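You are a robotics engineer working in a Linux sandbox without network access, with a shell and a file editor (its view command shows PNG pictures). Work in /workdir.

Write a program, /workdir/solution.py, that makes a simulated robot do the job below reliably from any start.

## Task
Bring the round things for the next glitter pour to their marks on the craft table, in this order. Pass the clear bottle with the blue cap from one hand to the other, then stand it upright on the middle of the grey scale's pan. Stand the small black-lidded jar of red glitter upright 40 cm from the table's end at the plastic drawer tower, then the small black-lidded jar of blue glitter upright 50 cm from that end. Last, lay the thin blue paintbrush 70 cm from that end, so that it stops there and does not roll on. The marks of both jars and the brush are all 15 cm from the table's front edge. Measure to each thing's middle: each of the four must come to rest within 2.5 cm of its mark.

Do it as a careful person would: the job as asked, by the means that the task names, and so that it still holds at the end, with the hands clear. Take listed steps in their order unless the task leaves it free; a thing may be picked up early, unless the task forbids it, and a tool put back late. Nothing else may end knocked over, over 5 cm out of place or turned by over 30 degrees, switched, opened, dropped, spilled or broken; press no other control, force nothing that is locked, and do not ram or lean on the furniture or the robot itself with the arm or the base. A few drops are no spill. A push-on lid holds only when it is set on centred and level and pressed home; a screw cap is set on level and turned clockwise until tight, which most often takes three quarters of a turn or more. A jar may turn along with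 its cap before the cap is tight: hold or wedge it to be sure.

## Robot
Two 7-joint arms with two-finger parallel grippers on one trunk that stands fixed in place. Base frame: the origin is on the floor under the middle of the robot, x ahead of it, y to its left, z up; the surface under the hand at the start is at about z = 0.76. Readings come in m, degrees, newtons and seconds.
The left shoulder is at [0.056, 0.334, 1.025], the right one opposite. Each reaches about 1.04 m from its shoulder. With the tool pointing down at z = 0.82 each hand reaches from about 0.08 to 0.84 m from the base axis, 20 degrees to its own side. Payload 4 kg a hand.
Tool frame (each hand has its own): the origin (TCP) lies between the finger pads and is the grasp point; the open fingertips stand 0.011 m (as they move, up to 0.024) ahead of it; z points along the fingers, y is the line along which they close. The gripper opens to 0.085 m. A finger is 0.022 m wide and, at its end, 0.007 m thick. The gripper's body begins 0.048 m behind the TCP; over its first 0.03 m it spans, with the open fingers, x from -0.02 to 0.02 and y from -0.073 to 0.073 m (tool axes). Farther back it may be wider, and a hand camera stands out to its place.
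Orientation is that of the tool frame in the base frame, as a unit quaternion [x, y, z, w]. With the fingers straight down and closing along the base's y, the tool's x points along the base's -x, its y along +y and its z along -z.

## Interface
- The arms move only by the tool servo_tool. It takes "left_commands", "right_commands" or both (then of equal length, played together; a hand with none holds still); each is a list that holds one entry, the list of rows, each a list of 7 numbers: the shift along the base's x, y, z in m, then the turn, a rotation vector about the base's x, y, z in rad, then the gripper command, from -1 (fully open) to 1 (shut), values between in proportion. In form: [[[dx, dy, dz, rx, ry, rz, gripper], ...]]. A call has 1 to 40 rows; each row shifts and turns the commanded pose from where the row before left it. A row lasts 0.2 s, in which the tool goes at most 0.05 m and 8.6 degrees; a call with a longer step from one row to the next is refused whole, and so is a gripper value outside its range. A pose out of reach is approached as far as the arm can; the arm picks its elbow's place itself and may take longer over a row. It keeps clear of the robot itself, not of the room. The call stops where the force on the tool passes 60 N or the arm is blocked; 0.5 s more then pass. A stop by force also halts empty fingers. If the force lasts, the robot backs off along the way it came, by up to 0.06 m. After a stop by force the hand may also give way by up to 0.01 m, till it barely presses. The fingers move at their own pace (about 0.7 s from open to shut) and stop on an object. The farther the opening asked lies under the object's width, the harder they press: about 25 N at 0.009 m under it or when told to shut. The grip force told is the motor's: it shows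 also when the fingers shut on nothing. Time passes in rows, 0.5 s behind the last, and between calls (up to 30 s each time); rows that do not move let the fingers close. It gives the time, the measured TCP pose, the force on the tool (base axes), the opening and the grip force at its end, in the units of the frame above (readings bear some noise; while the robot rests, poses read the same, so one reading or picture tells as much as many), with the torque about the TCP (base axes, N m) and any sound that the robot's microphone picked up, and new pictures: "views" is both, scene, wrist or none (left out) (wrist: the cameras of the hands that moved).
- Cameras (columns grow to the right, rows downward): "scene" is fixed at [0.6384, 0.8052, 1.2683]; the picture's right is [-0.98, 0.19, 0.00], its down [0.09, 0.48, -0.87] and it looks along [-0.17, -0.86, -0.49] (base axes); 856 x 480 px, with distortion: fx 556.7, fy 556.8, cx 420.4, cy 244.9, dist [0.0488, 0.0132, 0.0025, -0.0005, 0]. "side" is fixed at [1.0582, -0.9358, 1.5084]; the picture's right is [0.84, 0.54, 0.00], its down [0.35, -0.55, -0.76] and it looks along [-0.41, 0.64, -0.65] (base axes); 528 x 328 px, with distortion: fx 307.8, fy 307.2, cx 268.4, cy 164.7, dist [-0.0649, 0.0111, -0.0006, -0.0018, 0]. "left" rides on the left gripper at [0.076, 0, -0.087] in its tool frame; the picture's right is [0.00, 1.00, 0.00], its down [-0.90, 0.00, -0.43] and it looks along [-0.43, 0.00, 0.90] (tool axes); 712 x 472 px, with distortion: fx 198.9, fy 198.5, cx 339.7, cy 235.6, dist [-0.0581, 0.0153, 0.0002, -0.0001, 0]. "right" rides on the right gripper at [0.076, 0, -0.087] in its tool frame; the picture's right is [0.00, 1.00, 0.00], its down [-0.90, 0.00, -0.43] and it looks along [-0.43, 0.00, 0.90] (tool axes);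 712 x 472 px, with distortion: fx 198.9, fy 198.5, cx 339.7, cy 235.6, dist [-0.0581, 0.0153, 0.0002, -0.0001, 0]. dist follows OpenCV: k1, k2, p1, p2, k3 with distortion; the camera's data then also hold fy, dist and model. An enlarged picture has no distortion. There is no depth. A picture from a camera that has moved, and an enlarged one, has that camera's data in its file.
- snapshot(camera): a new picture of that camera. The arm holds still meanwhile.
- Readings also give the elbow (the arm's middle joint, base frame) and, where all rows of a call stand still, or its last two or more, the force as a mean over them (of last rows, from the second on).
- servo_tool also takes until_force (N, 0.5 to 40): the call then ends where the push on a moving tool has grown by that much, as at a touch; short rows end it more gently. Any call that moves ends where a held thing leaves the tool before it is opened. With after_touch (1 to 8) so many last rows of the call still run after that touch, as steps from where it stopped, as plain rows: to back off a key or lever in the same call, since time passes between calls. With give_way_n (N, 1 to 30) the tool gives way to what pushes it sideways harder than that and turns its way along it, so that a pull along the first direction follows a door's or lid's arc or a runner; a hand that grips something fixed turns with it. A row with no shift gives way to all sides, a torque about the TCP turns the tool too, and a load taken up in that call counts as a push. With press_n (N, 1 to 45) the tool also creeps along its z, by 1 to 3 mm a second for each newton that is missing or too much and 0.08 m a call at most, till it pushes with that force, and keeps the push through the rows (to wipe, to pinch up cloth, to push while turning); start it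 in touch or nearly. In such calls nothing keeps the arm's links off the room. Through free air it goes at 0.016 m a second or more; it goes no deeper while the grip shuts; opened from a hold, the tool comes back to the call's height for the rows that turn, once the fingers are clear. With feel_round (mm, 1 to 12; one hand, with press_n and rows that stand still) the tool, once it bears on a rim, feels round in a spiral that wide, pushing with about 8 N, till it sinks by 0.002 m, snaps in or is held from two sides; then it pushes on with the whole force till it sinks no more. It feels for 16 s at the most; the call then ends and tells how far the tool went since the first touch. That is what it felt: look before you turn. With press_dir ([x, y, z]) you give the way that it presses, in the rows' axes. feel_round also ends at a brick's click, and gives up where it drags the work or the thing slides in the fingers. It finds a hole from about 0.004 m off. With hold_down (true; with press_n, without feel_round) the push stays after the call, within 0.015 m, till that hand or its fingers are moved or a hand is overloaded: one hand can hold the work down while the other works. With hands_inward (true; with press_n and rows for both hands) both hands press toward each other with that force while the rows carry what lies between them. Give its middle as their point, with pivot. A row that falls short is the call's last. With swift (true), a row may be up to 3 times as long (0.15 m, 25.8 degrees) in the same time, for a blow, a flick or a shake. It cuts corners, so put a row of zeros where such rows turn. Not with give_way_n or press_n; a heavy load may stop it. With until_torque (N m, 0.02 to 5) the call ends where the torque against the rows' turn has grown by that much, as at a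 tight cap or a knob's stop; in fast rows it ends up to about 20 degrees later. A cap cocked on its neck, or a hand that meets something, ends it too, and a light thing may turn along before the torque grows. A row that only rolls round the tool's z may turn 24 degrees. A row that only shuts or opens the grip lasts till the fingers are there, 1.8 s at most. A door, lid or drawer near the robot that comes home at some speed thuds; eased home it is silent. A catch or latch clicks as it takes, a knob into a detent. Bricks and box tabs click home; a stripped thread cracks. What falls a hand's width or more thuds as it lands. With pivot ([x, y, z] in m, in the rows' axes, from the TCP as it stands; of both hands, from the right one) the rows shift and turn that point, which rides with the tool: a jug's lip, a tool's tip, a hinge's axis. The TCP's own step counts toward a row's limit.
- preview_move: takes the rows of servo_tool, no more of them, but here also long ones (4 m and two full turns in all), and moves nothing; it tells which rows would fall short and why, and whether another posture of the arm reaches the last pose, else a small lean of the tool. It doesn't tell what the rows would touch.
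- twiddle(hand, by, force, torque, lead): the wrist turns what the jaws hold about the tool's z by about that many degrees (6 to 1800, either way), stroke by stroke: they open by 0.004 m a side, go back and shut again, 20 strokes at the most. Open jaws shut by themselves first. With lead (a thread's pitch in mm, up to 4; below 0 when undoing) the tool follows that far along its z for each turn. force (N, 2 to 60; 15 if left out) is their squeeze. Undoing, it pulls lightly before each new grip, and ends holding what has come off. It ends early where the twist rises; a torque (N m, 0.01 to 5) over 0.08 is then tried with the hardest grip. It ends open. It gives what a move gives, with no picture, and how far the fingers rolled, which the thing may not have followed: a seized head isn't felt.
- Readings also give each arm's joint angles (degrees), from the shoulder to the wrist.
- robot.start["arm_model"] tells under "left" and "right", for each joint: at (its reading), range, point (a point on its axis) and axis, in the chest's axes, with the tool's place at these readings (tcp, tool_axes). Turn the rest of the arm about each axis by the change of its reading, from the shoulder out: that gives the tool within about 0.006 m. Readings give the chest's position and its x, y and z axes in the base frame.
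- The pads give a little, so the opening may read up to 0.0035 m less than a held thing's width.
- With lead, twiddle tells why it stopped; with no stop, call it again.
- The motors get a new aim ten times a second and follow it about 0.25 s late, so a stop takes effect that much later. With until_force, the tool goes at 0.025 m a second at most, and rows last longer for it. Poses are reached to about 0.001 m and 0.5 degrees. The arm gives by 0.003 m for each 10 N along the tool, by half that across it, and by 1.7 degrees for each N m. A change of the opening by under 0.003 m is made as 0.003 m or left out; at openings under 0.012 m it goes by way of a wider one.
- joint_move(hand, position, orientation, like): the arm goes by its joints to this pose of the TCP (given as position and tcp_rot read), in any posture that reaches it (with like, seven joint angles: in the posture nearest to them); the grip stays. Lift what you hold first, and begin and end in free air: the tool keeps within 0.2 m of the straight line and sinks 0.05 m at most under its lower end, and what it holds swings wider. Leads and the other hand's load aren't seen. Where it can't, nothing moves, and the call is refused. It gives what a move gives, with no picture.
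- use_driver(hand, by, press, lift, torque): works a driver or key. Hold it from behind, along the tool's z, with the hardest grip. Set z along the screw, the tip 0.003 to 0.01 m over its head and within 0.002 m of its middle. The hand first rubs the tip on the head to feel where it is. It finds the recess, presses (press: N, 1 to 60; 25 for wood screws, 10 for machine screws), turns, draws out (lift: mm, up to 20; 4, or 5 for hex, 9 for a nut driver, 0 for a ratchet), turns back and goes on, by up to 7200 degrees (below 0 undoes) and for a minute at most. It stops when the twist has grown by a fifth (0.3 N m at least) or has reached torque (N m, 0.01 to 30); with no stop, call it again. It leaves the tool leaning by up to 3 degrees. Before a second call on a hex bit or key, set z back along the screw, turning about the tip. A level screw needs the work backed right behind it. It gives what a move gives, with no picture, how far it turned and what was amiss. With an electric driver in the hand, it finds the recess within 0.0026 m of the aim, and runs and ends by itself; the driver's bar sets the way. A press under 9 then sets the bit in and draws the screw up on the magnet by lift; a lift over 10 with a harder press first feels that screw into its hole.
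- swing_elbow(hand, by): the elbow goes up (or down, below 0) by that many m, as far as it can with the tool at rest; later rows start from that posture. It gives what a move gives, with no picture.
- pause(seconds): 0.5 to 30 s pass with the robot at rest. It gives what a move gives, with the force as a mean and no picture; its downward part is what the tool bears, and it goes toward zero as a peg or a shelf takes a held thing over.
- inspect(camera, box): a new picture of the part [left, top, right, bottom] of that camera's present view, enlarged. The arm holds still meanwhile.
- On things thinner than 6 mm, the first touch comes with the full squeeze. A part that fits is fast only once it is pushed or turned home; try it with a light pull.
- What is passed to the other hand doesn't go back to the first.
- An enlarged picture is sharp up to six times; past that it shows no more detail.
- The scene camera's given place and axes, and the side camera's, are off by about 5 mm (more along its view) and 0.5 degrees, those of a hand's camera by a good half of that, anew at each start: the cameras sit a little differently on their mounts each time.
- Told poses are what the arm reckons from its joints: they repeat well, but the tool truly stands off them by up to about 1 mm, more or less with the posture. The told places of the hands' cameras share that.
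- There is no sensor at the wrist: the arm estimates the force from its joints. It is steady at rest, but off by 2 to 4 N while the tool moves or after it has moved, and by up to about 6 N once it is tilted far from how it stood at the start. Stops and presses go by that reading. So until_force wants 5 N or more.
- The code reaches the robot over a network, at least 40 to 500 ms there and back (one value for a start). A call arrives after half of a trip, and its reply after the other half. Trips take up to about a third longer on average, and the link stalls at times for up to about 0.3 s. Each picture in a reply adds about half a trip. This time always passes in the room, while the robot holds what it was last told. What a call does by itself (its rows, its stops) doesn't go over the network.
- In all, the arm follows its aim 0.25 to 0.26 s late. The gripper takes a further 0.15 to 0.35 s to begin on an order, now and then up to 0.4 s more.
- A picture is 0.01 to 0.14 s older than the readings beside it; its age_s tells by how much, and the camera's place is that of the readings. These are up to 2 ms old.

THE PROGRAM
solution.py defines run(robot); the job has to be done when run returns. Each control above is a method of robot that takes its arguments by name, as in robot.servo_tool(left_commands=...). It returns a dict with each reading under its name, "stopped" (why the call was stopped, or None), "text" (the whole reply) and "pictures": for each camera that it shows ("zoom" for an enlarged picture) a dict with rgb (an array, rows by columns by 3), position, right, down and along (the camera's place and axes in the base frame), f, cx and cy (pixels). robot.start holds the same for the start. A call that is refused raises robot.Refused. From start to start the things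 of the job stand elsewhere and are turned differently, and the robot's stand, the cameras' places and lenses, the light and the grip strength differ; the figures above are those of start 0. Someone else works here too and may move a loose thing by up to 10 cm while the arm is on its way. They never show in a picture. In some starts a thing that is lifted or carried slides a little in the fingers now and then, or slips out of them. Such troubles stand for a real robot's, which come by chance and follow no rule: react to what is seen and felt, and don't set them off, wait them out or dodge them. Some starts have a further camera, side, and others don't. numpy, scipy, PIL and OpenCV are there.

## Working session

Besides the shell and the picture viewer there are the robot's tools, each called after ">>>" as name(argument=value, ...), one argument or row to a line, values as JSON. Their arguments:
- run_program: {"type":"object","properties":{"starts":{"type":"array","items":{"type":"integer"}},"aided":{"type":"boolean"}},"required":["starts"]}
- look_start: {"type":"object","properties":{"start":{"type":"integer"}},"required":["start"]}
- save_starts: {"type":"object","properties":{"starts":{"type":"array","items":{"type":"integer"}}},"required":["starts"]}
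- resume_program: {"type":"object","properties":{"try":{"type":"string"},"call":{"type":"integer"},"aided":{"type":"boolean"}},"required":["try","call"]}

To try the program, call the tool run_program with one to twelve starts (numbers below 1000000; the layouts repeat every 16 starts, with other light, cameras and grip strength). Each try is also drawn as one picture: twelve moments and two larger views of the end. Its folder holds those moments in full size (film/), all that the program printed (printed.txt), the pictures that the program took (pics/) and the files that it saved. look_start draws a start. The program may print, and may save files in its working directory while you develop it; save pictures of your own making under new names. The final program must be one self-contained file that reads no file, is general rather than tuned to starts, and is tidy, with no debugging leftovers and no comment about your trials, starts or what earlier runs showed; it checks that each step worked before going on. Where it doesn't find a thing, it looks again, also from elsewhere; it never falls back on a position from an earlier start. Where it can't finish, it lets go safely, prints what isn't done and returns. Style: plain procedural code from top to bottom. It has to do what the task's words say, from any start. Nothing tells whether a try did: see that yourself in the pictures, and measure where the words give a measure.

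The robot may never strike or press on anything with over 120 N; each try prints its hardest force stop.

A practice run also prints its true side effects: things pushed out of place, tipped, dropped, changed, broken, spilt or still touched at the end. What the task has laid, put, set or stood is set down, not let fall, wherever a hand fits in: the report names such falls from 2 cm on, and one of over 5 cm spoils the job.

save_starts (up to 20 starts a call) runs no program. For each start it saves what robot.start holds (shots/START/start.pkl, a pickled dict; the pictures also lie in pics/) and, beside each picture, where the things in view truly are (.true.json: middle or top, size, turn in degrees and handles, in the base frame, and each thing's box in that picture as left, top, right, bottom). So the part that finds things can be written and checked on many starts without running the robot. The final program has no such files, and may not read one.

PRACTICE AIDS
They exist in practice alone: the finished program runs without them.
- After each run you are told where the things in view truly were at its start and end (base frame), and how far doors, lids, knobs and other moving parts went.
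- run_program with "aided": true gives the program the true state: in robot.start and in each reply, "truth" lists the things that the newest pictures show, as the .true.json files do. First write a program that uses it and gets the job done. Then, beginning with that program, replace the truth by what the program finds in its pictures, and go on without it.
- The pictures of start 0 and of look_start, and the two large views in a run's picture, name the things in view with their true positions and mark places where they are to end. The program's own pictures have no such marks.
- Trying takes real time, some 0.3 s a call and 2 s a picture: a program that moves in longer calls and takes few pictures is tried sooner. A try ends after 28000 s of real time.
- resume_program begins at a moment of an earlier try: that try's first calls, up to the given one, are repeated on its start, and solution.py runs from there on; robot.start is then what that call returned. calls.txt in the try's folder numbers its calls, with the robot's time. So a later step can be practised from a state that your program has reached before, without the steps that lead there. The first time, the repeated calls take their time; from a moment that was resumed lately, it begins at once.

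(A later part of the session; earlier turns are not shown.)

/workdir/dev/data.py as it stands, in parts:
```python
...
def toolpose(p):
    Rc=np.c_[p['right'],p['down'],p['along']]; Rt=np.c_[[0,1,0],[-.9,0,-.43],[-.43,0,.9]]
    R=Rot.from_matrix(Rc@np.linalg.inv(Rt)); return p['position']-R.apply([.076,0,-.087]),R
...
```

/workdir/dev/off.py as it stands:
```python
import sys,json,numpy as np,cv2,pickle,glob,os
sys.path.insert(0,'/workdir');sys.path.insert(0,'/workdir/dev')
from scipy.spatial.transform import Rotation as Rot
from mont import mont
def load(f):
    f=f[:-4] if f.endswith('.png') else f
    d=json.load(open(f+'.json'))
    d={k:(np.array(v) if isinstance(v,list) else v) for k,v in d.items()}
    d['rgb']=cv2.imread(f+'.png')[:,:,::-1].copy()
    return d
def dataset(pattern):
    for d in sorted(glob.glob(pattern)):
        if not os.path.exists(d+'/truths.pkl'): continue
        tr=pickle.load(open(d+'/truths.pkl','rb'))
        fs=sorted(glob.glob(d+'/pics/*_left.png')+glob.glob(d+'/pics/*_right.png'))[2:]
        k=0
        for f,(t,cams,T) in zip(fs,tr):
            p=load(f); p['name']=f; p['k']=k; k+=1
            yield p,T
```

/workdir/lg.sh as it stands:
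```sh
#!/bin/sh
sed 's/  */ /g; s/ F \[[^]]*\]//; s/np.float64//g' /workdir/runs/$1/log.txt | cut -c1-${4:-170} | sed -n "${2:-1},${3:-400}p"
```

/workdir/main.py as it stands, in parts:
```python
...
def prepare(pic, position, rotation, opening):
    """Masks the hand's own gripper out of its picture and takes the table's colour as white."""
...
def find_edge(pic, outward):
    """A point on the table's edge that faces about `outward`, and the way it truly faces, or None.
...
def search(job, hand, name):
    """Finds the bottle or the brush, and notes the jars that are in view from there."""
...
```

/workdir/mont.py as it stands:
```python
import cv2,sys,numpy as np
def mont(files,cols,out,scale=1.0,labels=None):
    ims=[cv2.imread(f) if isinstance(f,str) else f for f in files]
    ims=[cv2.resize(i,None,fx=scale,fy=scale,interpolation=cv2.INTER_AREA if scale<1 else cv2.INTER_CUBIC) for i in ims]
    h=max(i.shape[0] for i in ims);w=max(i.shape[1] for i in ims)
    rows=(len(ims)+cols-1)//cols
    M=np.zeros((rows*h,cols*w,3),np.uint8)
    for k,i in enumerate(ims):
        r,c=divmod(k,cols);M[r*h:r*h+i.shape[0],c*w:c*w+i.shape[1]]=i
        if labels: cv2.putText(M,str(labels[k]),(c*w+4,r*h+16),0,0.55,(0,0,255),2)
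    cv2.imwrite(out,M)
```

View /workdir/runs/010_start56/film.png

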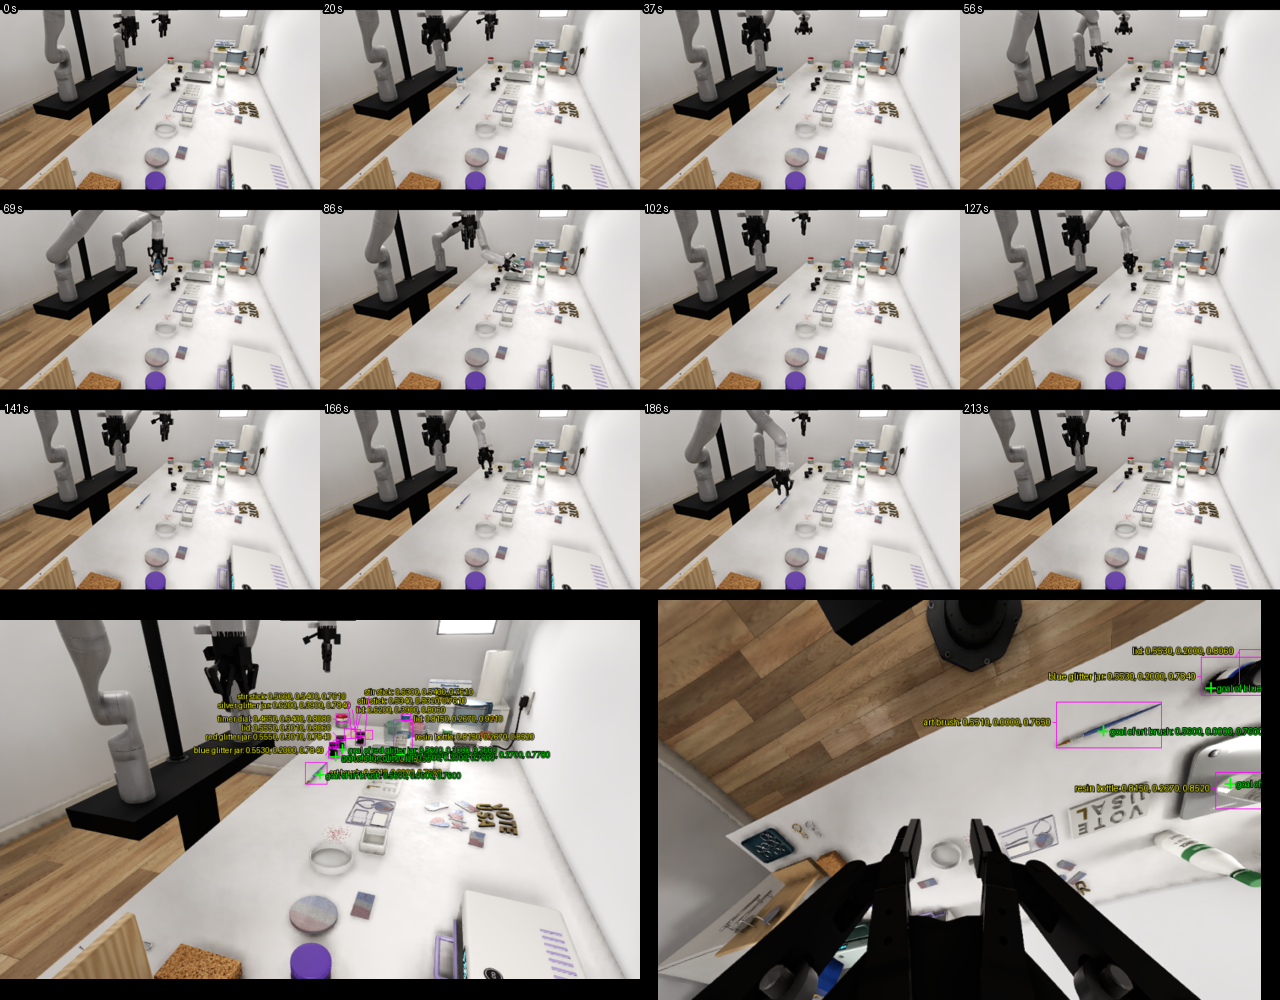

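>>> run_program(
  starts=[58,59,60,61,63],
)

```text
start 58: the program ran to its end; ended at 239 s after 156 calls; force stops 0; side effects: none; picture: runs/011_start58/film.png
truly, at the start (base frame, m): resin bottle middle [0.579, -0.1, 0.834], turned -98.0 degrees; kitchen scale pan top [0.763, 0.27, 0.778], turned -90.0 degrees; red glitter jar middle [0.62, 0.08, 0.784], turned -90.0 degrees; table front strip top [0.49, -0.2, 0.76], turned -90.0 degrees; blue glitter jar middle [0.62, -0.03, 0.784], turned -90.0 degrees; art brush middle [0.467, -0.241, 0.765], turned -90.0 degrees; lid middle [0.579, -0.1, 0.903], turned -98.0 degrees; lid middle [0.57, 0.39, 0.806], turned -90.0 degrees; silver glitter jar middle [0.57, 0.39, 0.784], turned -90.0 degrees; kitchen scale tare button middle [0.659, 0.215, 0.779], slid to -0.0 (shut 0.0, open 0.002); lid middle [0.62, -0.03, 0.806], turned -90.0 degrees; lid middle [0.62, 0.08, 0.806], turned -90.0 degrees; stir stick middle [0.484, 0.532, 0.761], turned -94.0 degrees; mixing cup middle [0.7, 0.45, 0.803], turned -90.0 degrees; stir stick middle [0.516, 0.54, 0.761], turned -89.0 degrees; stir stick middle [0.548, 0.532, 0.761], turned -92.0 degrees
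truly, at the end (base frame, m): resin bottle middle [0.758, 0.268, 0.852], turned 58.0 degrees; kitchen scale pan top [0.763, 0.27, 0.778], turned -90.0 degrees; red glitter jar middle [0.511, 0.303, 0.784], turned -94.0 degrees; table front strip top [0.49, -0.2, 0.76], turned -90.0 degrees; blue glitter jar middle [0.509, 0.202, 0.784], turned -88.0 degrees; art brush middle [0.508, 0.001, 0.765], turned -90.0 degrees; lid middle [0.511, 0.303, 0.806], turned -94.0 degrees; lid middle [0.57, 0.39, 0.806], turned -90.0 degrees; lid middle [0.509, 0.202, 0.806], turned -88.0 degrees; silver glitter jar middle [0.57, 0.39, 0.784], turned -90.0 degrees; lid middle [0.758, 0.268, 0.921], turned 58.0 degrees; stir stick middle [0.484, 0.532, 0.761], turned -94.0 degrees; stir stick middle [0.516, 0.54, 0.761], turned -89.0 degrees; stir stick middle [0.548, 0.532, 0.761], turned -92.0 degrees; mixing cup middle [0.7, 0.45, 0.803], turned -90.0 degrees; stir stick middle [0.58, 0.54, 0.761], turned -87.0 degrees
truly, parts that move: kitchen scale tare button slides from 0 (shut) to 2 (open) mm: -0 at the start, -0 to -0 on the way, -0 at the end; timer dial turns from 0 (shut) to 355 (open) degrees: 0 at the start, 0 to 0 on the way, 0 at the end; letter mould left edge turns from 0 (shut) to 80 (open) degrees: 0 at the start, 0 to 0 on the way, 0 at the end; letter mould right edge turns from 0 (shut) to 80 (open) degrees: 0 at the start, 0 to 0 on the way, 0 at the end; charm mould left edge turns from 0 (shut) to 80 (open) degrees: 0 at the start, 0 to 0 on the way, 0 at the end; charm mould right edge turns from 0 (shut) to 80 (open) degrees: -0 at the start, -0 to -0 on the way, -0 at the end
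The bottle is 6 mm from its mark.
The red jar is 2 mm from its mark.
The blue jar is 1 mm from its mark.
Setback with the brush: it has slipped from the right hand.
The brush is 2 mm from its mark.
All four things are at their marks.

start 59: the program ran to its end; ended at 229 s after 136 calls; force stops 0; side effects: none; picture: runs/011_start59/film.png
truly, at the start (base frame, m): resin bottle middle [0.55, -0.264, 0.834], turned 141.0 degrees; kitchen scale pan top [0.763, 0.22, 0.778], turned -90.0 degrees; red glitter jar middle [0.62, 0.03, 0.784], turned -90.0 degrees; table front strip top [0.49, -0.25, 0.76], turned -90.0 degrees; blue glitter jar middle [0.62, -0.08, 0.784], turned -90.0 degrees; art brush middle [0.48, -0.31, 0.765], turned -90.0 degrees; lid middle [0.55, -0.264, 0.903], turned 141.0 degrees; lid middle [0.62, -0.08, 0.806], turned -90.0 degrees; lid middle [0.62, 0.03, 0.806], turned -90.0 degrees; resin l letter middle [0.719, -0.124, 0.766], turned -90.0 degrees; charm mould left edge middle [0.745, -0.218, 0.762], turned to 0.0 degrees (shut 0.0, open 80.0); charm mould middle [0.745, -0.28, 0.764], turned -90.0 degrees; lid middle [0.57, 0.34, 0.806], turned -90.0 degrees; letter mould right edge middle [0.744, -0.118, 0.765], turned to 0.0 degrees (shut 0.0, open 80.0); charm mould right edge middle [0.745, -0.343, 0.762], turned to -0.0 degrees (shut 0.0, open 80.0); round flag charm middle [0.772, -0.238, 0.765], turned -90.0 degrees
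truly, at the end (base frame, m): resin bottle middle [0.765, 0.219, 0.852], turned -46.0 degrees; kitchen scale pan top [0.763, 0.22, 0.778], turned -90.0 degrees; red glitter jar middle [0.501, 0.253, 0.784], turned -89.0 degrees; table front strip top [0.49, -0.25, 0.76], turned -90.0 degrees; blue glitter jar middle [0.503, 0.153, 0.784], turned -83.0 degrees; art brush middle [0.5, -0.047, 0.765], turned -90.0 degrees; lid middle [0.57, 0.34, 0.806], turned -90.0 degrees; lid middle [0.501, 0.253, 0.806], turned -89.0 degrees; silver glitter jar middle [0.57, 0.34, 0.784], turned -90.0 degrees; stir stick middle [0.484, 0.482, 0.761], turned -94.0 degrees; lid middle [0.503, 0.153, 0.806], turned -83.0 degrees; stir stick middle [0.516, 0.49, 0.761], turned -89.0 degrees; stir stick middle [0.548, 0.482, 0.761], turned -92.0 degrees; timer dial middle [0.415, 0.59, 0.808], turned to 0.0 degrees (shut 0.0, open 355.0); stir stick middle [0.58, 0.49, 0.761], turned -87.0 degrees; lid middle [0.765, 0.219, 0.921], turned -46.0 degrees
truly, parts that move: charm mould left edge turns from 0 (shut) to 80 (open) degrees: 0 at the start, 0 to 0 on the way, 0 at the end; letter mould right edge turns from 0 (shut) to 80 (open) degrees: 0 at the start, 0 to 0 on the way, 0 at the end; charm mould right edge turns from 0 (shut) to 80 (open) degrees: -0 at the start, -0 to -0 on the way, -0 at the end; timer dial turns from 0 (shut) to 355 (open) degrees: 0 at the start, 0 to 0 on the way, 0 at the end; kitchen scale tare button slides from 0 (shut) to 2 (open) mm: -0 at the start, -0 to -0 on the way, -0 at the end; letter mould left edge turns from 0 (shut) to 80 (open) degrees: 0 at the start, 0 to 0 on the way, 0 at the end
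The bottle is 4 mm from its mark.
The red jar is 2 mm from its mark.
The blue jar is 1 mm from its mark.
The brush is 1 mm from its mark.
All four things are at their marks.

start 60: the program ran to its end; ended at 243 s after 138 calls; force stops 0; side effects: none; picture: runs/011_start60/film.png
truly, at the start (base frame, m): resin bottle middle [0.659, -0.169, 0.834], turned 87.0 degrees; kitchen scale pan top [0.813, 0.22, 0.778], turned -90.0 degrees; red glitter jar middle [0.67, 0.03, 0.784], turned -90.0 degrees; table front strip top [0.54, -0.25, 0.76], turned -90.0 degrees; blue glitter jar middle [0.67, -0.08, 0.784], turned -90.0 degrees; art brush middle [0.576, -0.314, 0.765], turned -90.0 degrees; lid middle [0.67, 0.03, 0.806], turned -90.0 degrees; lid middle [0.62, 0.34, 0.806], turned -90.0 degrees; silver glitter jar middle [0.62, 0.34, 0.784], turned -90.0 degrees; kitchen scale tare button middle [0.709, 0.165, 0.779], slid to -0.0 (shut 0.0, open 0.002); lid middle [0.67, -0.08, 0.806], turned -90.0 degrees; lid middle [0.659, -0.169, 0.903], turned 87.0 degrees
truly, at the end (base frame, m): resin bottle middle [0.817, 0.218, 0.852], turned -108.0 degrees; kitchen scale pan top [0.813, 0.22, 0.778], turned -90.0 degrees; red glitter jar middle [0.561, 0.255, 0.784], turned -93.0 degrees; table front strip top [0.54, -0.25, 0.76], turned -90.0 degrees; blue glitter jar middle [0.561, 0.155, 0.784], turned -87.0 degrees; art brush middle [0.564, -0.048, 0.765], turned -90.0 degrees; lid middle [0.561, 0.255, 0.806], turned -93.0 degrees; lid middle [0.62, 0.34, 0.806], turned -90.0 degrees; silver glitter jar middle [0.62, 0.34, 0.784], turned -90.0 degrees; stir stick middle [0.534, 0.482, 0.761], turned -94.0 degrees; lid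 middle [0.561, 0.155, 0.806], turned -87.0 degrees; timer dial middle [0.465, 0.59, 0.808], turned to 0.0 degrees (shut 0.0, open 355.0); stir stick middle [0.566, 0.49, 0.761], turned -89.0 degrees; stir stick middle [0.598, 0.482, 0.761], turned -92.0 degrees; stir stick middle [0.63, 0.49, 0.761], turned -87.0 degrees; kitchen timer middle [0.465, 0.59, 0.777], turned -90.0 degrees
truly, parts that move: kitchen scale tare button slides from 0 (shut) to 2 (open) mm: -0 at the start, -0 to -0 on the way, -0 at the end; timer dial turns from 0 (shut) to 355 (open) degrees: 0 at the start, 0 to 0 on the way, 0 at the end; letter mould left edge turns from 0 (shut) to 80 (open) degrees: 0 at the start, 0 to 0 on the way, 0 at the end; charm mould left edge turns from 0 (shut) to 80 (open) degrees: 0 at the start, 0 to 0 on the way, 0 at the end; letter mould right edge turns from 0 (shut) to 80 (open) degrees: 0 at the start, 0 to 0 on the way, 0 at the end; charm mould right edge turns from 0 (shut) to 80 (open) degrees: -0 at the start, -0 to -0 on the way, -0 at the end
The bottle is 4 mm from its mark.
The red jar is 1 mm from its mark.
The blue jar is 1 mm from its mark.
The brush is 1 mm from its mark.
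All four things are at their marks.

start 61: the program ran to its end; ended at 240 s after 140 calls; force stops 0; side effects: none; picture: runs/011_start61/film.png
truly, at the start (base frame, m): resin bottle middle [0.566, -0.327, 0.834], turned -66.0 degrees; kitchen scale pan top [0.713, 0.27, 0.778], turned -90.0 degrees; red glitter jar middle [0.57, 0.08, 0.784], turned -90.0 degrees; table front strip top [0.44, -0.2, 0.76], turned -90.0 degrees; blue glitter jar middle [0.57, -0.03, 0.784], turned -90.0 degrees; art brush middle [0.411, -0.265, 0.765], turned -90.0 degrees; lid middle [0.566, -0.327, 0.903], turned -66.0 degrees; lid middle [0.57, -0.03, 0.806], turned -90.0 degrees; lid middle [0.52, 0.39, 0.806], turned -90.0 degrees; lid middle [0.57, 0.08, 0.806], turned -90.0 degrees; silver glitter jar middle [0.52, 0.39, 0.784], turned -90.0 degrees; resin l letter middle [0.669, -0.073, 0.766], turned -90.0 degrees; kitchen scale tare button middle [0.609, 0.215, 0.779], slid to -0.0 (shut 0.0, open 0.002); charm mould left edge middle [0.695, -0.168, 0.762], turned to 0.0 degrees (shut 0.0, open 80.0); letter mould right edge middle [0.694, -0.068, 0.765], turned to 0.0 degrees (shut 0.0, open 80.0); charm mould middle [0.695, -0.23, 0.764], turned -90.0 degrees
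truly, at the end (base frame, m): resin bottle middle [0.712, 0.267, 0.852], turned 110.0 degrees; kitchen scale pan top [0.713, 0.27, 0.778], turned -90.0 degrees; red glitter jar middle [0.455, 0.303, 0.784], turned -94.0 degrees; table front strip top [0.44, -0.2, 0.76], turned -90.0 degrees; blue glitter jar middle [0.457, 0.203, 0.784], turned -85.0 degrees; art brush middle [0.458, -0.001, 0.765], turned -90.0 degrees; lid middle [0.52, 0.39, 0.806], turned -90.0 degrees; lid middle [0.455, 0.303, 0.806], turned -94.0 degrees; lid middle [0.712, 0.267, 0.921], turned 110.0 degrees; silver glitter jar middle [0.52, 0.39, 0.784], turned -90.0 degrees; lid middle [0.457, 0.203, 0.806], turned -85.0 degrees; mixing cup middle [0.65, 0.45, 0.803], turned -90.0 degrees; kitchen scale tare button middle [0.609, 0.215, 0.779], slid to -0.0 (shut 0.0, open 0.002); stir stick middle [0.498, 0.532, 0.761], turned -92.0 degrees; stir stick middle [0.434, 0.532, 0.761], turned -94.0 degrees; stir stick middle [0.466, 0.54, 0.761], turned -89.0 degrees
truly, parts that move: kitchen scale tare button slides from 0 (shut) to 2 (open) mm: -0 at the start, -0 to -0 on the way, -0 at the end; charm mould left edge turns from 0 (shut) to 80 (open) degrees: 0 at the start, 0 to 0 on the way, 0 at the end; letter mould right edge turns from 0 (shut) to 80 (open) degrees: 0 at the start, 0 to 0 on the way, 0 at the end; timer dial turns from 0 (shut) to 355 (open) degrees: 0 at the start, 0 to 0 on the way, 0 at the end; letter mould left edge turns from 0 (shut) to 80 (open) degrees: 0 at the start, 0 to 0 on the way, 0 at the end; charm mould right edge turns from 0 (shut) to 80 (open) degrees: -0 at the start, -0 to -0 on the way, -0 at the end
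The bottle is 4 mm from its mark.
The red jar is 2 mm from its mark.
The blue jar is 0 mm from its mark.
The brush is 1 mm from its mark.
All four things are at their marks.

start 63: the program ran to its end; ended at 260 s after 142 calls; force stops 0; side effects: none; picture: runs/011_start63/film.png
truly, at the start (base frame, m): resin bottle middle [0.394, -0.067, 0.834], turned -20.0 degrees; kitchen scale pan top [0.763, 0.32, 0.778], turned -90.0 degrees; red glitter jar middle [0.62, 0.13, 0.784], turned -90.0 degrees; table front strip top [0.49, -0.15, 0.76], turned -90.0 degrees; blue glitter jar middle [0.62, 0.02, 0.784], turned -90.0 degrees; art brush middle [0.539, -0.227, 0.765], turned -90.0 degrees; lid middle [0.394, -0.067, 0.903], turned -20.0 degrees; lid middle [0.57, 0.44, 0.806], turned -90.0 degrees; lid middle [0.62, 0.02, 0.806], turned -90.0 degrees; silver glitter jar middle [0.57, 0.44, 0.784], turned -90.0 degrees; lid middle [0.62, 0.13, 0.806], turned -90.0 degrees; kitchen scale tare button middle [0.659, 0.265, 0.779], slid to -0.0 (shut 0.0, open 0.002); kitchen scale middle [0.745, 0.32, 0.769], turned -90.0 degrees; resin l letter middle [0.719, -0.024, 0.766], turned -90.0 degrees; mixing cup middle [0.7, 0.5, 0.803], turned -90.0 degrees; stir stick middle [0.484, 0.582, 0.761], turned -94.0 degrees
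truly, at the end (base frame, m): resin bottle middle [0.76, 0.317, 0.852], turned 128.0 degrees; kitchen scale pan top [0.763, 0.32, 0.778], turned -90.0 degrees; red glitter jar middle [0.507, 0.355, 0.784], turned -100.0 degrees; table front strip top [0.49, -0.15, 0.76], turned -90.0 degrees; blue glitter jar middle [0.505, 0.256, 0.784], turned -91.0 degrees; art brush middle [0.504, 0.052, 0.765], turned -90.0 degrees; lid middle [0.507, 0.355, 0.806], turned -100.0 degrees; lid middle [0.505, 0.256, 0.806], turned -91.0 degrees; lid middle [0.57, 0.44, 0.806], turned -90.0 degrees; silver glitter jar middle [0.57, 0.44, 0.784], turned -90.0 degrees; lid middle [0.76, 0.317, 0.921], turned 128.0 degrees; kitchen scale tare button middle [0.659, 0.265, 0.779], slid to -0.0 (shut 0.0, open 0.002); stir stick middle [0.484, 0.582, 0.761], turned -94.0 degrees; mixing cup middle [0.7, 0.5, 0.803], turned -90.0 degrees; coaster mould middle [0.7, -0.435, 0.768], turned -90.0 degrees; stir stick middle [0.516, 0.59, 0.761], turned -89.0 degrees
truly, parts that move: kitchen scale tare button slides from 0 (shut) to 2 (open) mm: -0 at the start, -0 to -0 on the way, -0 at the end; timer dial turns from 0 (shut) to 355 (open) degrees: 0 at the start, 0 to 0 on the way, 0 at the end; letter mould left edge turns from 0 (shut) to 80 (open) degrees: 0 at the start, 0 to 0 on the way, 0 at the end; letter mould right edge turns from 0 (shut) to 80 (open) degrees: 0 at the start, 0 to 0 on the way, 0 at the end; charm mould left edge turns from 0 (shut) to 80 (open) degrees: 0 at the start, 0 to 0 on the way, 0 at the end; charm mould right edge turns from 0 (shut) to 80 (open) degrees: -0 at the start, -0 to -0 on the way, -0 at the end
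The bottle is 5 mm from its mark.
The red jar is 2 mm from its mark.
The blue jar is 2 mm from its mark.
The brush is 1 mm from its mark.
All four things are at their marks.
```

```bash
cd /workdir && for r in 009_* 010_* 011_*; do :; done; cd runs; for r in 009_* 010_* 011_*; do echo "== $r: $(grep -E '^corner' $r/log.txt | tail -1)"; grep -E 'mount_error|find_edge' $r/log.txt | sed 's/(<pic>,/(/; s/\[[^]]*\],<[^>]*>//' | cut -c1-200; done | head -120; ls 010_start56 010_start56/pics | head -60
```

```text
== 009_start18: corner [0.30907326 0.65348039] -0.18907950518445205
   mount_error ([0.4693, 0.3601, 1.0792],Rotation.from_matrix(array([[-0.91675549, -0.39940564,  0.00587361],
   mount_error ([0.4703, -0.3598, 1.0802],Rotation.from_matrix(array([[-0.91677116,  0.39941124, -0.00114193],
   find_edge (180) -> ([0.3087, 0.5441],179.811)
   find_edge (90) -> ([0.4487, 0.653],89.996)
== 009_start35: corner [0.41295413 0.75317153] -0.17794945003703333
   mount_error ([0.4689, 0.3602, 1.0807],Rotation.from_matrix(array([[-9.16772827e-01, -3.99408834e-01, -4.07976337e-04],
   mount_error ([0.4702, -0.3596, 1.0804],Rotation.from_matrix(array([[-9.16772827e-01,  3.99408834e-01,  4.07976337e-04],
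   find_edge (180) -> ([0.4122, 0.5096],179.822)
   find_edge (90) -> ([0.5166, 0.7528],90.370)
== 009_start39: corner [0.3125465  0.70163199] -0.15740928379580055
   mount_error ([0.4701, 0.3598, 1.0798],Rotation.from_matrix(array([[-0.91677091, -0.39941043,  0.00154991],
   mount_error ([0.4704, -0.3596, 1.08],Rotation.from_matrix(array([[-0.91422791,  0.40514496,  0.00670038],
   find_edge (180) -> ([0.3122, 0.5605],179.843)
   find_edge (90) -> ([0.4532, 0.7012],90.511)
== 009_start41: corner [0.41005341 0.65226642] -0.7888376779359305
   mount_error ([0.4699, 0.3596, 1.0798],Rotation.from_matrix(array([[-0.91598915, -0.40120304,  0.        ],
   mount_error ([0.4702, -0.3599, 1.0794],Rotation.from_matrix(array([[-0.91599049,  0.40119662, -0.00163921],
   find_edge (180) -> ([0.4086, 0.5443],179.211)
   find_edge (90) -> ([0.5194, 0.6508],89.428)
== 009_start46: corner [0.40629871 0.75253172] 0.09640860531362705
   mount_error ([0.4701, 0.3599, 1.0797],Rotation.from_matrix(array([[-0.91677116, -0.39941124, -0.00114193],
   mount_error ([0.4703, -0.3597, 1.0802],Rotation.from_matrix(array([[-0.91502891,  0.4033604 , -0.00474108],
   find_edge (180) -> ([0.4066, 0.59],180.096)
   find_edge (90) -> ([0.5084, 0.7527],89.707)
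== 009_start55: corner [0.31157221 0.70165691] -0.18339420692154818
   mount_error ([0.4701, 0.3603, 1.0797],Rotation.from_matrix(array([[-0.91597225, -0.40120982, -0.00505158],
   mount_error ([0.47, -0.3603, 1.0804],Rotation.from_matrix(array([[-0.91676516,  0.39941124, -0.00350778],
   find_edge (180) -> ([0.3111, 0.5582],179.817)
   find_edge (90) -> ([0.4512, 0.7012],90.388)
== 010_start48: corner [0.3608404  0.70097571] -0.15712891133438234
   mount_error ([0.4709, 0.3597, 1.0802],Rotation.from_matrix(array([[-9.17551968e-01, -3.97603185e-01, -3.17708021e-03],
   mount_error ([0.4703, -0.3595, 1.0796],Rotation.from_matrix(array([[-0.9175458 ,  0.39760198, -0.00472962],
   find_edge (180) -> ([0.3605, 0.5671],179.843)
   find_edge (90) -> ([0.4846, 0.7006],90.066)
== 010_start49: corner [0.31060433 0.7531251 ] 0.10103953258681031
   mount_error ([0.4699, 0.3602, 1.0805],Rotation.from_matrix(array([[-0.9175458 , -0.39761799, -0.00310506],
   mount_error ([0.4696, -0.3602, 1.0798],Rotation.from_matrix(array([[-0.9151948 ,  0.40299656,  0.00350091],
   find_edge (180) -> ([0.3109, 0.5852],180.101)
   find_edge (90) -> ([0.4604, 0.7534],90.041)
== 010_start52: corner [0.312437   0.65030954] -0.34993859375362035
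   mount_error ([0.4699, 0.3605, 1.0805],Rotation.from_matrix(array([[-9.16772827e-01, -3.99408834e-01,  4.07976337e-04],
   mount_error ([0.47, -0.3595, 1.0798],Rotation.from_matrix(array([[-0.9183285 ,  0.39581205, -0.00236378],
   find_edge (180) -> ([0.3118, 0.5406],179.650)
   find_edge (90) -> ([0.4509, 0.6495],90.570)
== 010_start53: corner [0.31107216 0.70324578] -0.08895943162980302
   mount_error ([0.4696, 0.3597, 1.0801],Rotation.from_matrix(array([[-0.91598732, -0.40120424,  0.00154728],
   mount_error ([0.4697, -0.3593, 1.0794],Rotation.from_matrix(array([[-0.91755314,  0.39761316,  0.        ],
   find_edge (180) -> ([0.3109, 0.5604],179.911)
   find_edge (90) -> ([0.4519, 0.703],90.422)
== 010_start54: corner [0.40877163 0.70216349] -0.07515902901093341
   mount_error ([0.47, 0.3605, 1.0797],Rotation.from_matrix(array([[-9.16765077e-01, -3.99407636e-01,  3.91576114e-03],
   mount_error ([0.4697, -0.3593, 1.0801],Rotation.from_matrix(array([[-0.91677091,  0.39941043,  0.00154991],
   find_edge (180) -> ([0.4086, 0.5676],179.925)
   find_edge (90) -> ([0.5185, 0.702],90.557)
== 010_start56: corner [0.40925726 0.70155486] -0.6352635641667916
   mount_error ([0.47, 0.3597, 1.0801],Rotation.from_matrix(array([[-0.91677274, -0.39940923,  0.        ],
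   mount_error ([0.4699, -0.3601, 1.08],Rotation.from_matrix(array([[-0.91676516,  0.39941124,  0.00350778],
   find_edge (180) -> ([0.4077, 0.5645],179.365)
   find_edge (90) -> ([0.5165, 0.7004],89.378)
== 011_start58: corner [0.36213073 0.70213767] -0.31446411059749835
   mount_error ([0.47, 0.3604, 1.0796],Rotation.from_matrix(array([[-0.91598915, -0.40120304,  0.        ],
   mount_error ([0.4701, -0.36, 1.0804],Rotation.from_matrix(array([[-9.18329155e-01,  3.95804875e-01,  3.17236341e-03],
   find_edge (180) -> ([0.3614, 0.5677],179.686)
   find_edge (90) -> ([0.4867, 0.7015],90.038)
== 011_start59: corner [0.36133213 0.65433077] -0.97757179997717
   mount_error ([0.4696, 0.3598, 1.0796],Rotation.from_matrix(array([[-0.91677091, -0.39940644,  0.00236586],
   mount_error ([0.4701, -0.3593, 1.0797],Rotation.from_matrix(array([[-0.91503624,  0.40337164,  0.        ],
   find_edge (180) -> ([0.3595, 0.5487],179.022)
   find_edge (90) -> ([0.4851, 0.6522],89.863)
== 011_start60: corner [0.41138256 0.65397422] 0.19479909830045017
   mount_error ([0.4703, 0.3597, 1.0803],Rotation.from_matrix(array([[-0.91520237, -0.40299457,  0.        ],
   mount_error ([0.4702, -0.3607, 1.0802],Rotation.from_matrix(array([[-9.17553226e-01,  3.97612767e-01, -4.06141743e-04],
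   find_edge (180) -> ([0.412, 0.4661],180.195)
   find_edge (90) -> ([0.5216, 0.6543],89.806)
== 011_start61: corner [0.30872608 0.70136628] -0.13874842387002673
   mount_error ([0.4699, 0.3594, 1.0807],Rotation.from_matrix(array([[-0.91677274, -0.39940923,  0.        ],
   mount_error ([0.4695, -0.3598, 1.0796],Rotation.from_matrix(array([[-0.91676516,  0.39941124,  0.00350778],
   find_edge (180) -> ([0.3084, 0.5593],179.861)
   find_edge (90) -> ([0.4504, 0.701],90.388)
== 011_start63: corner [0.36123497 0.75556306] -0.5828597823810924
   mount_error ([0.4706, 0.36, 1.0802],Rotation.from_matrix(array([[-9.16770827e-01, -3.99408834e-01, -1.95788644e-03],
   mount_error ([0.4704, -0.3604, 1.0799],Rotation.from_matrix(array([[-9.16773077e-01,  3.99407636e-01,  8.15950227e-04],
   find_edge (180) -> ([0.3596, 0.5919],179.417)
   find_edge (90) -> ([0.4906, 0.7542],89.665)
010_start56:
calls.txt
film
film.png
log.txt
pics
printed.txt
solution.py

010_start56/pics:
000_left.json
000_left.png
000_right.json
000_right.png
000_scene.json
000_scene.png
000_side.json
000_side.png
004_left.json
004_left.png
009_right.json
009_right.png
012_left.json
012_left.png
015_left.json
015_left.png
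017_left.json
017_left.png
025_right.json
025_right.png
032_right.json
032_right.png
034_right.json
034_right.png
036_right.json
036_right.png
053_right.json
053_right.png
055_left.json
055_left.png
058_left.json
058_left.png
067_left.json
067_left.png
068_left.json
068_left.png
076_left.json
076_left.png
077_zoom.json
077_zoom.png
083_left.json
083_left.png
085_left.json
085_left.png
088_left.json
088_left.png
097_left.json
097_left.png
104_left.json
104_left.png
```

```bash
cd /workdir && cat dev/data.py; ./lg.sh 011_start59 1 40 220
```

```text
import sys; sys.path.insert(0,'/workdir'); sys.path.insert(0,'/workdir/dev')
from off import *
W={4:.07,5:.07,6:.07,7:.031,10:.06,11:.056,14:.075,15:.075,16:.075,17:.065,19:.075,20:.075,21:.075,22:.065}
def toolpose(p):
    Rc=np.c_[p['right'],p['down'],p['along']]; Rt=np.c_[[0,1,0],[-.9,0,-.43],[-.43,0,.9]]
    R=Rot.from_matrix(Rc@np.linalg.inv(Rt)); return p['position']-R.apply([.076,0,-.087]),R
def data(S,pat='/workdir/runs/00[56]_*',ks=None):
    for p,T in dataset(pat):
        if ks is not None and p['k'] not in ks: continue
        w=W.get(p['k'],.085 if p['k']<23 else .04)
        pos,R=toolpose(p); q=S.prepare(p,pos,R,w); q['tcp']=pos; q['tag']=p['name'].split('/')[-3][9:]+':%d'%p['k']
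        yield q,T
2.0 move left [0.47 0.36 1.08] [-156. 90.] j [-21 15 -21 84 5 82 156] w 0.0851 
2.9 set_opening left [0.47 0.36 1.081] [-156. 90.] j [-20 15 -21 84 5 82 156] w 0.0851 
3.8 move left [0.47 0.36 1.08] [-156. 90.] j [-20 15 -21 84 5 82 156] w 0.0851 
 mount_error (<pic>,[0.4696, 0.3598, 1.0796],Rotation.from_matrix(array([[-0.91677091, -0.39940644, 0.00236586],
 [-0.39941043, 0.91677091, -0.00154991],
 [-0.00154991, -0.00236586, -0.999996 ]])),0.085) -> [-0.003, 0.0018, 0.0055]
5.9 move right [ 0.494 -0.228 1.08 ] [180. 90.] j [-23 30 -62 76 26 89 144] w 0.0851 
7.4 move right [ 0.47 -0.359 1.08 ] [157. 90.] j [-44 23 -59 83 19 85 142] w 0.0851 
8.3 set_opening right [ 0.47 -0.359 1.08 ] [157. 90.] j [-44 23 -59 83 19 85 142] w 0.0851 
9.2 move right [ 0.47 -0.359 1.08 ] [156. 90.] j [-44 23 -59 83 19 85 142] w 0.0851 
 mount_error (<pic>,[0.4701, -0.3593, 1.0797],Rotation.from_matrix(array([[-0.91503624, 0.40337164, 0. ],
 [ 0.40337164, 0.91503624, 0. ],
 [ 0. , 0. , -1. ]])),0.085) -> [-0.0025, 0.0008, 0.001]
15.7 move left [0.46 0.54 1.08] [50. 90.] j [-15 19 18 77 -6 84 -17] w 0.0851 
 find_edge (<pic>,180) -> ([0.3595, 0.5487],179.022)
 find_edge (<pic>,90) -> ([0.4851, 0.6522],89.863)
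corner [0.36133213 0.65433077] -0.97757179997717
22.7 move left [0.584 0.098 1.079] [-180. 90.] j [ 12 42 -33 44 22 98 146] w 0.0851 
 find_scale (<pic>,[0.7035, 0.1901],0.220) -> ([0.7655, 0.2171],0)
26.8 move left [0.626 0.225 1.041] [-130. 90.] j [ 1 40 -23 52 15 90 111] w 0.0851 
 find_scale (<pic>,[0.7655, 0.2171],0.060) -> ([0.7655, 0.2181],0)
28.3 move right [ 0.47 -0.359 1.081] [156. 90.] j [-44 23 -59 83 19 85 142] w 0.0851 
29.2 move left [0.626 0.225 1.079] [-130. 90.] j [ 2 40 -23 45 15 97 112] w 0.0851 
41.5 move left [0.47 0.36 1.079] [-75. 20.] j [-42 31 1 99 123 -97 -43] w 0.0851 
43.3 move right [ 0.507 -0.202 1.08 ] [176. 90.] j [-17 32 -59 72 26 90 138] w 0.0851 
 search (,right,bottle) -> {xy:[0.5491, -0.2652],foot:0.760,kind:bottle}
47.5 set_opening right [ 0.506 -0.203 1.08 ] [176. 90.] j [-17 31 -59 73 26 90 138] w 0.0699 
52.7 move right [ 0.548 -0.264 1.021] [ 8. 84.] j [ -4 23 -18 83 8 68 -6] w 0.0705 
53.6 move right [ 0.549 -0.266 1. ] [ 8. 84.] j [ -4 24 -18 86 8 65 -6] w 0.0705 
54.5 move right [ 0.55 -0.265 1. ] [ 8. 84.] j [ -4 24 -18 86 8 65 -6] w 0.0705 
 sight (,right,bottle,[0.5491, -0.2652],0.130) -> {xy:[0.5501, -0.2642],foot:0.760,kind:bottle}
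56.4 move right [ 0.55 -0.264 0.945] [ 8. 84.] j [ -4 27 -17 92 10 56 -8] w 0.0699 
 sight (,right,bottle,[0.5501, -0.2642],0.130) -> {xy:[0.5501, -0.2642],foot:0.760,kind:bottle}
58.8 move right [ 0.55 -0.264 0.912] [ 8. 84.] j [ -3 30 -16 95 10 51 -8] w 0.0699 
 sight (,right,bottle,[0.5501, -0.2642],0.130) -> {xy:[0.5501, -0.2642],foot:0.760,kind:bottle}
61.1 set_opening right [ 0.55 -0.264 0.912] [ 8. 84.] j [ -3 30 -16 95 10 51 -9] w 0.0312 
62.4 move right [ 0.55 -0.264 0.945] [ 8. 84.] j [ -3 27 -16 92 9 56 -8] w 0.0312 
 route (,[0.5498, -0.2639],[0.4801, -0.0078],0.074) -> ([0.4801, -0.0078])
65.7 move right [ 0.48 -0.008 0.945] [105. 84.] j [ 11 40 -43 79 23 68 51] w 0.0312 
66.6 set_opening left [0.47 0.36 1.079] [-75. 20.] j [-42 31 1 99 123 -97 -43] w 0.0851 
```

```bash
cd /workdir && cat dev/off.py; cat runs/010_start56/pics/009_right.json; head -20 runs/010_start56/calls.txt | cut -c1-200
```

```text
import sys,json,numpy as np,cv2,pickle,glob,os
sys.path.insert(0,'/workdir');sys.path.insert(0,'/workdir/dev')
from scipy.spatial.transform import Rotation as Rot
from mont import mont
def load(f):
    f=f[:-4] if f.endswith('.png') else f
    d=json.load(open(f+'.json'))
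    d={k:(np.array(v) if isinstance(v,list) else v) for k,v in d.items()}
    d['rgb']=cv2.imread(f+'.png')[:,:,::-1].copy()
    return d
def dataset(pattern):
    for d in sorted(glob.glob(pattern)):
        if not os.path.exists(d+'/truths.pkl'): continue
        tr=pickle.load(open(d+'/truths.pkl','rb'))
        fs=sorted(glob.glob(d+'/pics/*_left.png')+glob.glob(d+'/pics/*_right.png'))[2:]
        k=0
        for f,(t,cams,T) in zip(fs,tr):
            p=load(f); p['name']=f; p['k']=k; k+=1
            yield p,T
{"position": [0.3989, -0.3285, 1.1662], "right": [0.3994, 0.9168, -0.0028], "down": [0.8265, -0.3588, 0.4338], "along": [0.3967, -0.1756, -0.901], "f": 198.9, "cx": 339.7, "cy": 235.6, "fy": 198.5, "dist": [-0.0581, 0.0153, 0.0002, -0.0001, 0], "model": "radial", "age_s": 0.031}1 1.3 s servo_tool
2 2.1 s servo_tool
3 3.0 s servo_tool
4 3.1 s snapshot
5 5.3 s servo_tool
6 6.2 s servo_tool
7 7.0 s servo_tool
8 7.1 s snapshot
9 13.3 s servo_tool
10 13.4 s snapshot
11 20.0 s servo_tool
12 20.1 s snapshot
13 23.7 s servo_tool
14 23.8 s snapshot
15 24.9 s servo_tool
16 25.7 s servo_tool
17 37.4 s joint_move
18 38.3 s servo_tool
19 40.6 s servo_tool
20 40.7 s snapshot
```

```bash
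cd /workdir && cat > dev/edge2.py <<'EOF'
import sys; sys.path.insert(0,'/workdir/dev')
from data import *
import main as S, re
for d in sorted(glob.glob('/workdir/runs/009_*')+glob.glob('/workdir/runs/01[01]_*')):
    log=open(d+'/log.txt').read()
    errs=[np.array(eval(m)) for m in re.findall(r'0\.08\d\) -> (\[[^\]]*\])',log)]
    c=re.search(r'corner \[\s*(\S+)\s+(\S+)\s*\] (\S+)',log); cx,cy,inw=map(float,c.groups())
    front=round((cx-.01)/.05)*.05+.01
    L=sorted(glob.glob(d+'/pics/*_left.png'))[1:]; R=sorted(glob.glob(d+'/pics/*_right.png'))[1:]
    out=[]
    for f,e in [(L[0],errs[0]),(L[2],errs[0]),(R[0],errs[-1]),(R[1],errs[-1])]:
        p=load(f); pos,Rr=toolpose(p); p['position']=p['position']+Rr.apply(e)
        q=S.prepare(p,pos,Rr,.085); r=S.find_edge(q,180)
        out.append('%s None'%f[-13:-4] if r is None else '%s dx %+.1f y %+.2f a %+.2f'%(f[-13:-4],1000*(r[0][0]-front),r[0][1],r[1]-180))
    print(d[-11:],'%.2f'%front,' | '.join(out))
EOF
python3 dev/edge2.py
```

```text
009_start18 0.31 /004_left dx -1.3 y +0.46 a -0.40 | /015_left dx -2.5 y +0.30 a +0.00 | 009_right dx -3.3 y -0.49 a -0.38 | 025_right dx -2.2 y -0.21 a -0.21
009_start35 0.41 /007_left dx -3.5 y +0.33 a -0.03 | /019_left dx -3.8 y +0.13 a -0.13 | 013_right dx -1.5 y -0.33 a +0.00 | 029_right dx -0.7 y -0.20 a -0.05
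009_start39 0.31 /005_left dx -3.5 y +0.49 a +0.30 | /016_left dx -2.9 y +0.30 a +0.50 | 010_right dx -2.8 y -0.49 a +0.01 | 026_right dx -2.5 y -0.21 a +0.00
009_start41 0.41 /005_left dx -1.4 y +0.31 a -0.15 | /017_left dx -0.5 y +0.13 a -0.23 | 011_right dx -3.6 y -0.33 a +0.01 | 027_right dx -3.0 y -0.20 a +0.00
009_start46 0.41 /004_left dx -0.8 y +0.34 a +0.23 | /017_left dx -1.7 y +0.14 a +0.00 | 010_right dx -2.0 y -0.32 a -0.23 | 027_right dx -1.1 y -0.21 a -0.25
009_start55 0.31 /005_left dx -1.4 y +0.49 a +0.00 | /017_left None | 011_right dx -0.7 y -0.49 a +0.43 | 027_right dx -2.0 y -0.21 a +0.44
010_start48 0.36 /006_left dx -1.3 y +0.33 a -0.00 | /018_left dx -1.9 y +0.11 a +0.00 | 012_right dx -0.1 y -0.33 a -0.01 | 028_right dx +0.7 y -0.21 a +0.00
010_start49 0.31 /004_left dx -1.6 y +0.49 a -0.03 | /016_left None | 010_right dx -4.1 y -0.49 a +0.01 | 026_right dx -4.8 y -0.22 a +0.21
010_start52 0.31 /006_left dx -3.3 y +0.46 a +0.06 | /018_left None | 012_right dx -2.2 y -0.49 a +0.09 | 028_right dx -3.0 y -0.22 a +0.00
010_start53 0.31 /005_left dx -1.3 y +0.49 a +0.00 | /017_left dx -1.1 y +0.30 a +0.00 | 011_right dx +0.5 y -0.49 a -0.40 | 027_right dx +1.3 y -0.22 a -0.09
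010_start54 0.41 /006_left dx -3.2 y +0.33 a +0.20 | /018_left dx -2.9 y +0.13 a +0.00 | 012_right dx -4.2 y -0.33 a -0.24 | 028_right dx -4.1 y -0.20 a -0.13
010_start56 0.41 /004_left dx -0.9 y +0.33 a -0.25 | /015_left dx -0.3 y +0.19 a -0.39 | 009_right dx -2.8 y -0.34 a -0.04 | 025_right dx -2.3 y -0.23 a +0.00
011_start58 0.36 /004_left dx -2.9 y +0.33 a +0.03 | /016_left dx -3.5 y +0.12 a +0.00 | 010_right dx -0.5 y -0.32 a -0.52 | 026_right dx +0.1 y -0.20 a -0.50
011_start59 0.36 /004_left dx -0.8 y +0.45 a -0.37 | /016_left dx -1.0 y +0.11 a -0.22 | 010_right dx -1.4 y -0.35 a -0.23 | 026_right dx +0.4 y -0.21 a -0.23
011_start60 0.41 /005_left dx -2.9 y +0.31 a +0.22 | /017_left dx -3.2 y +0.13 a +0.06 | 011_right dx -1.1 y -0.33 a +0.01 | 027_right dx -0.1 y -0.20 a +0.20
011_start61 0.31 /007_left dx -2.1 y +0.49 a -0.03 | /018_left dx -2.4 y +0.30 a -0.03 | 012_right dx -2.7 y -0.49 a +0.15 | 028_right dx -4.2 y -0.22 a +0.10
011_start63 0.36 /004_left dx -3.0 y +0.45 a +0.00 | /017_left dx -3.3 y +0.30 a -0.54 | 010_right dx -3.4 y -0.36 a -0.29 | 027_right dx -3.1 y -0.25 a -0.23
```

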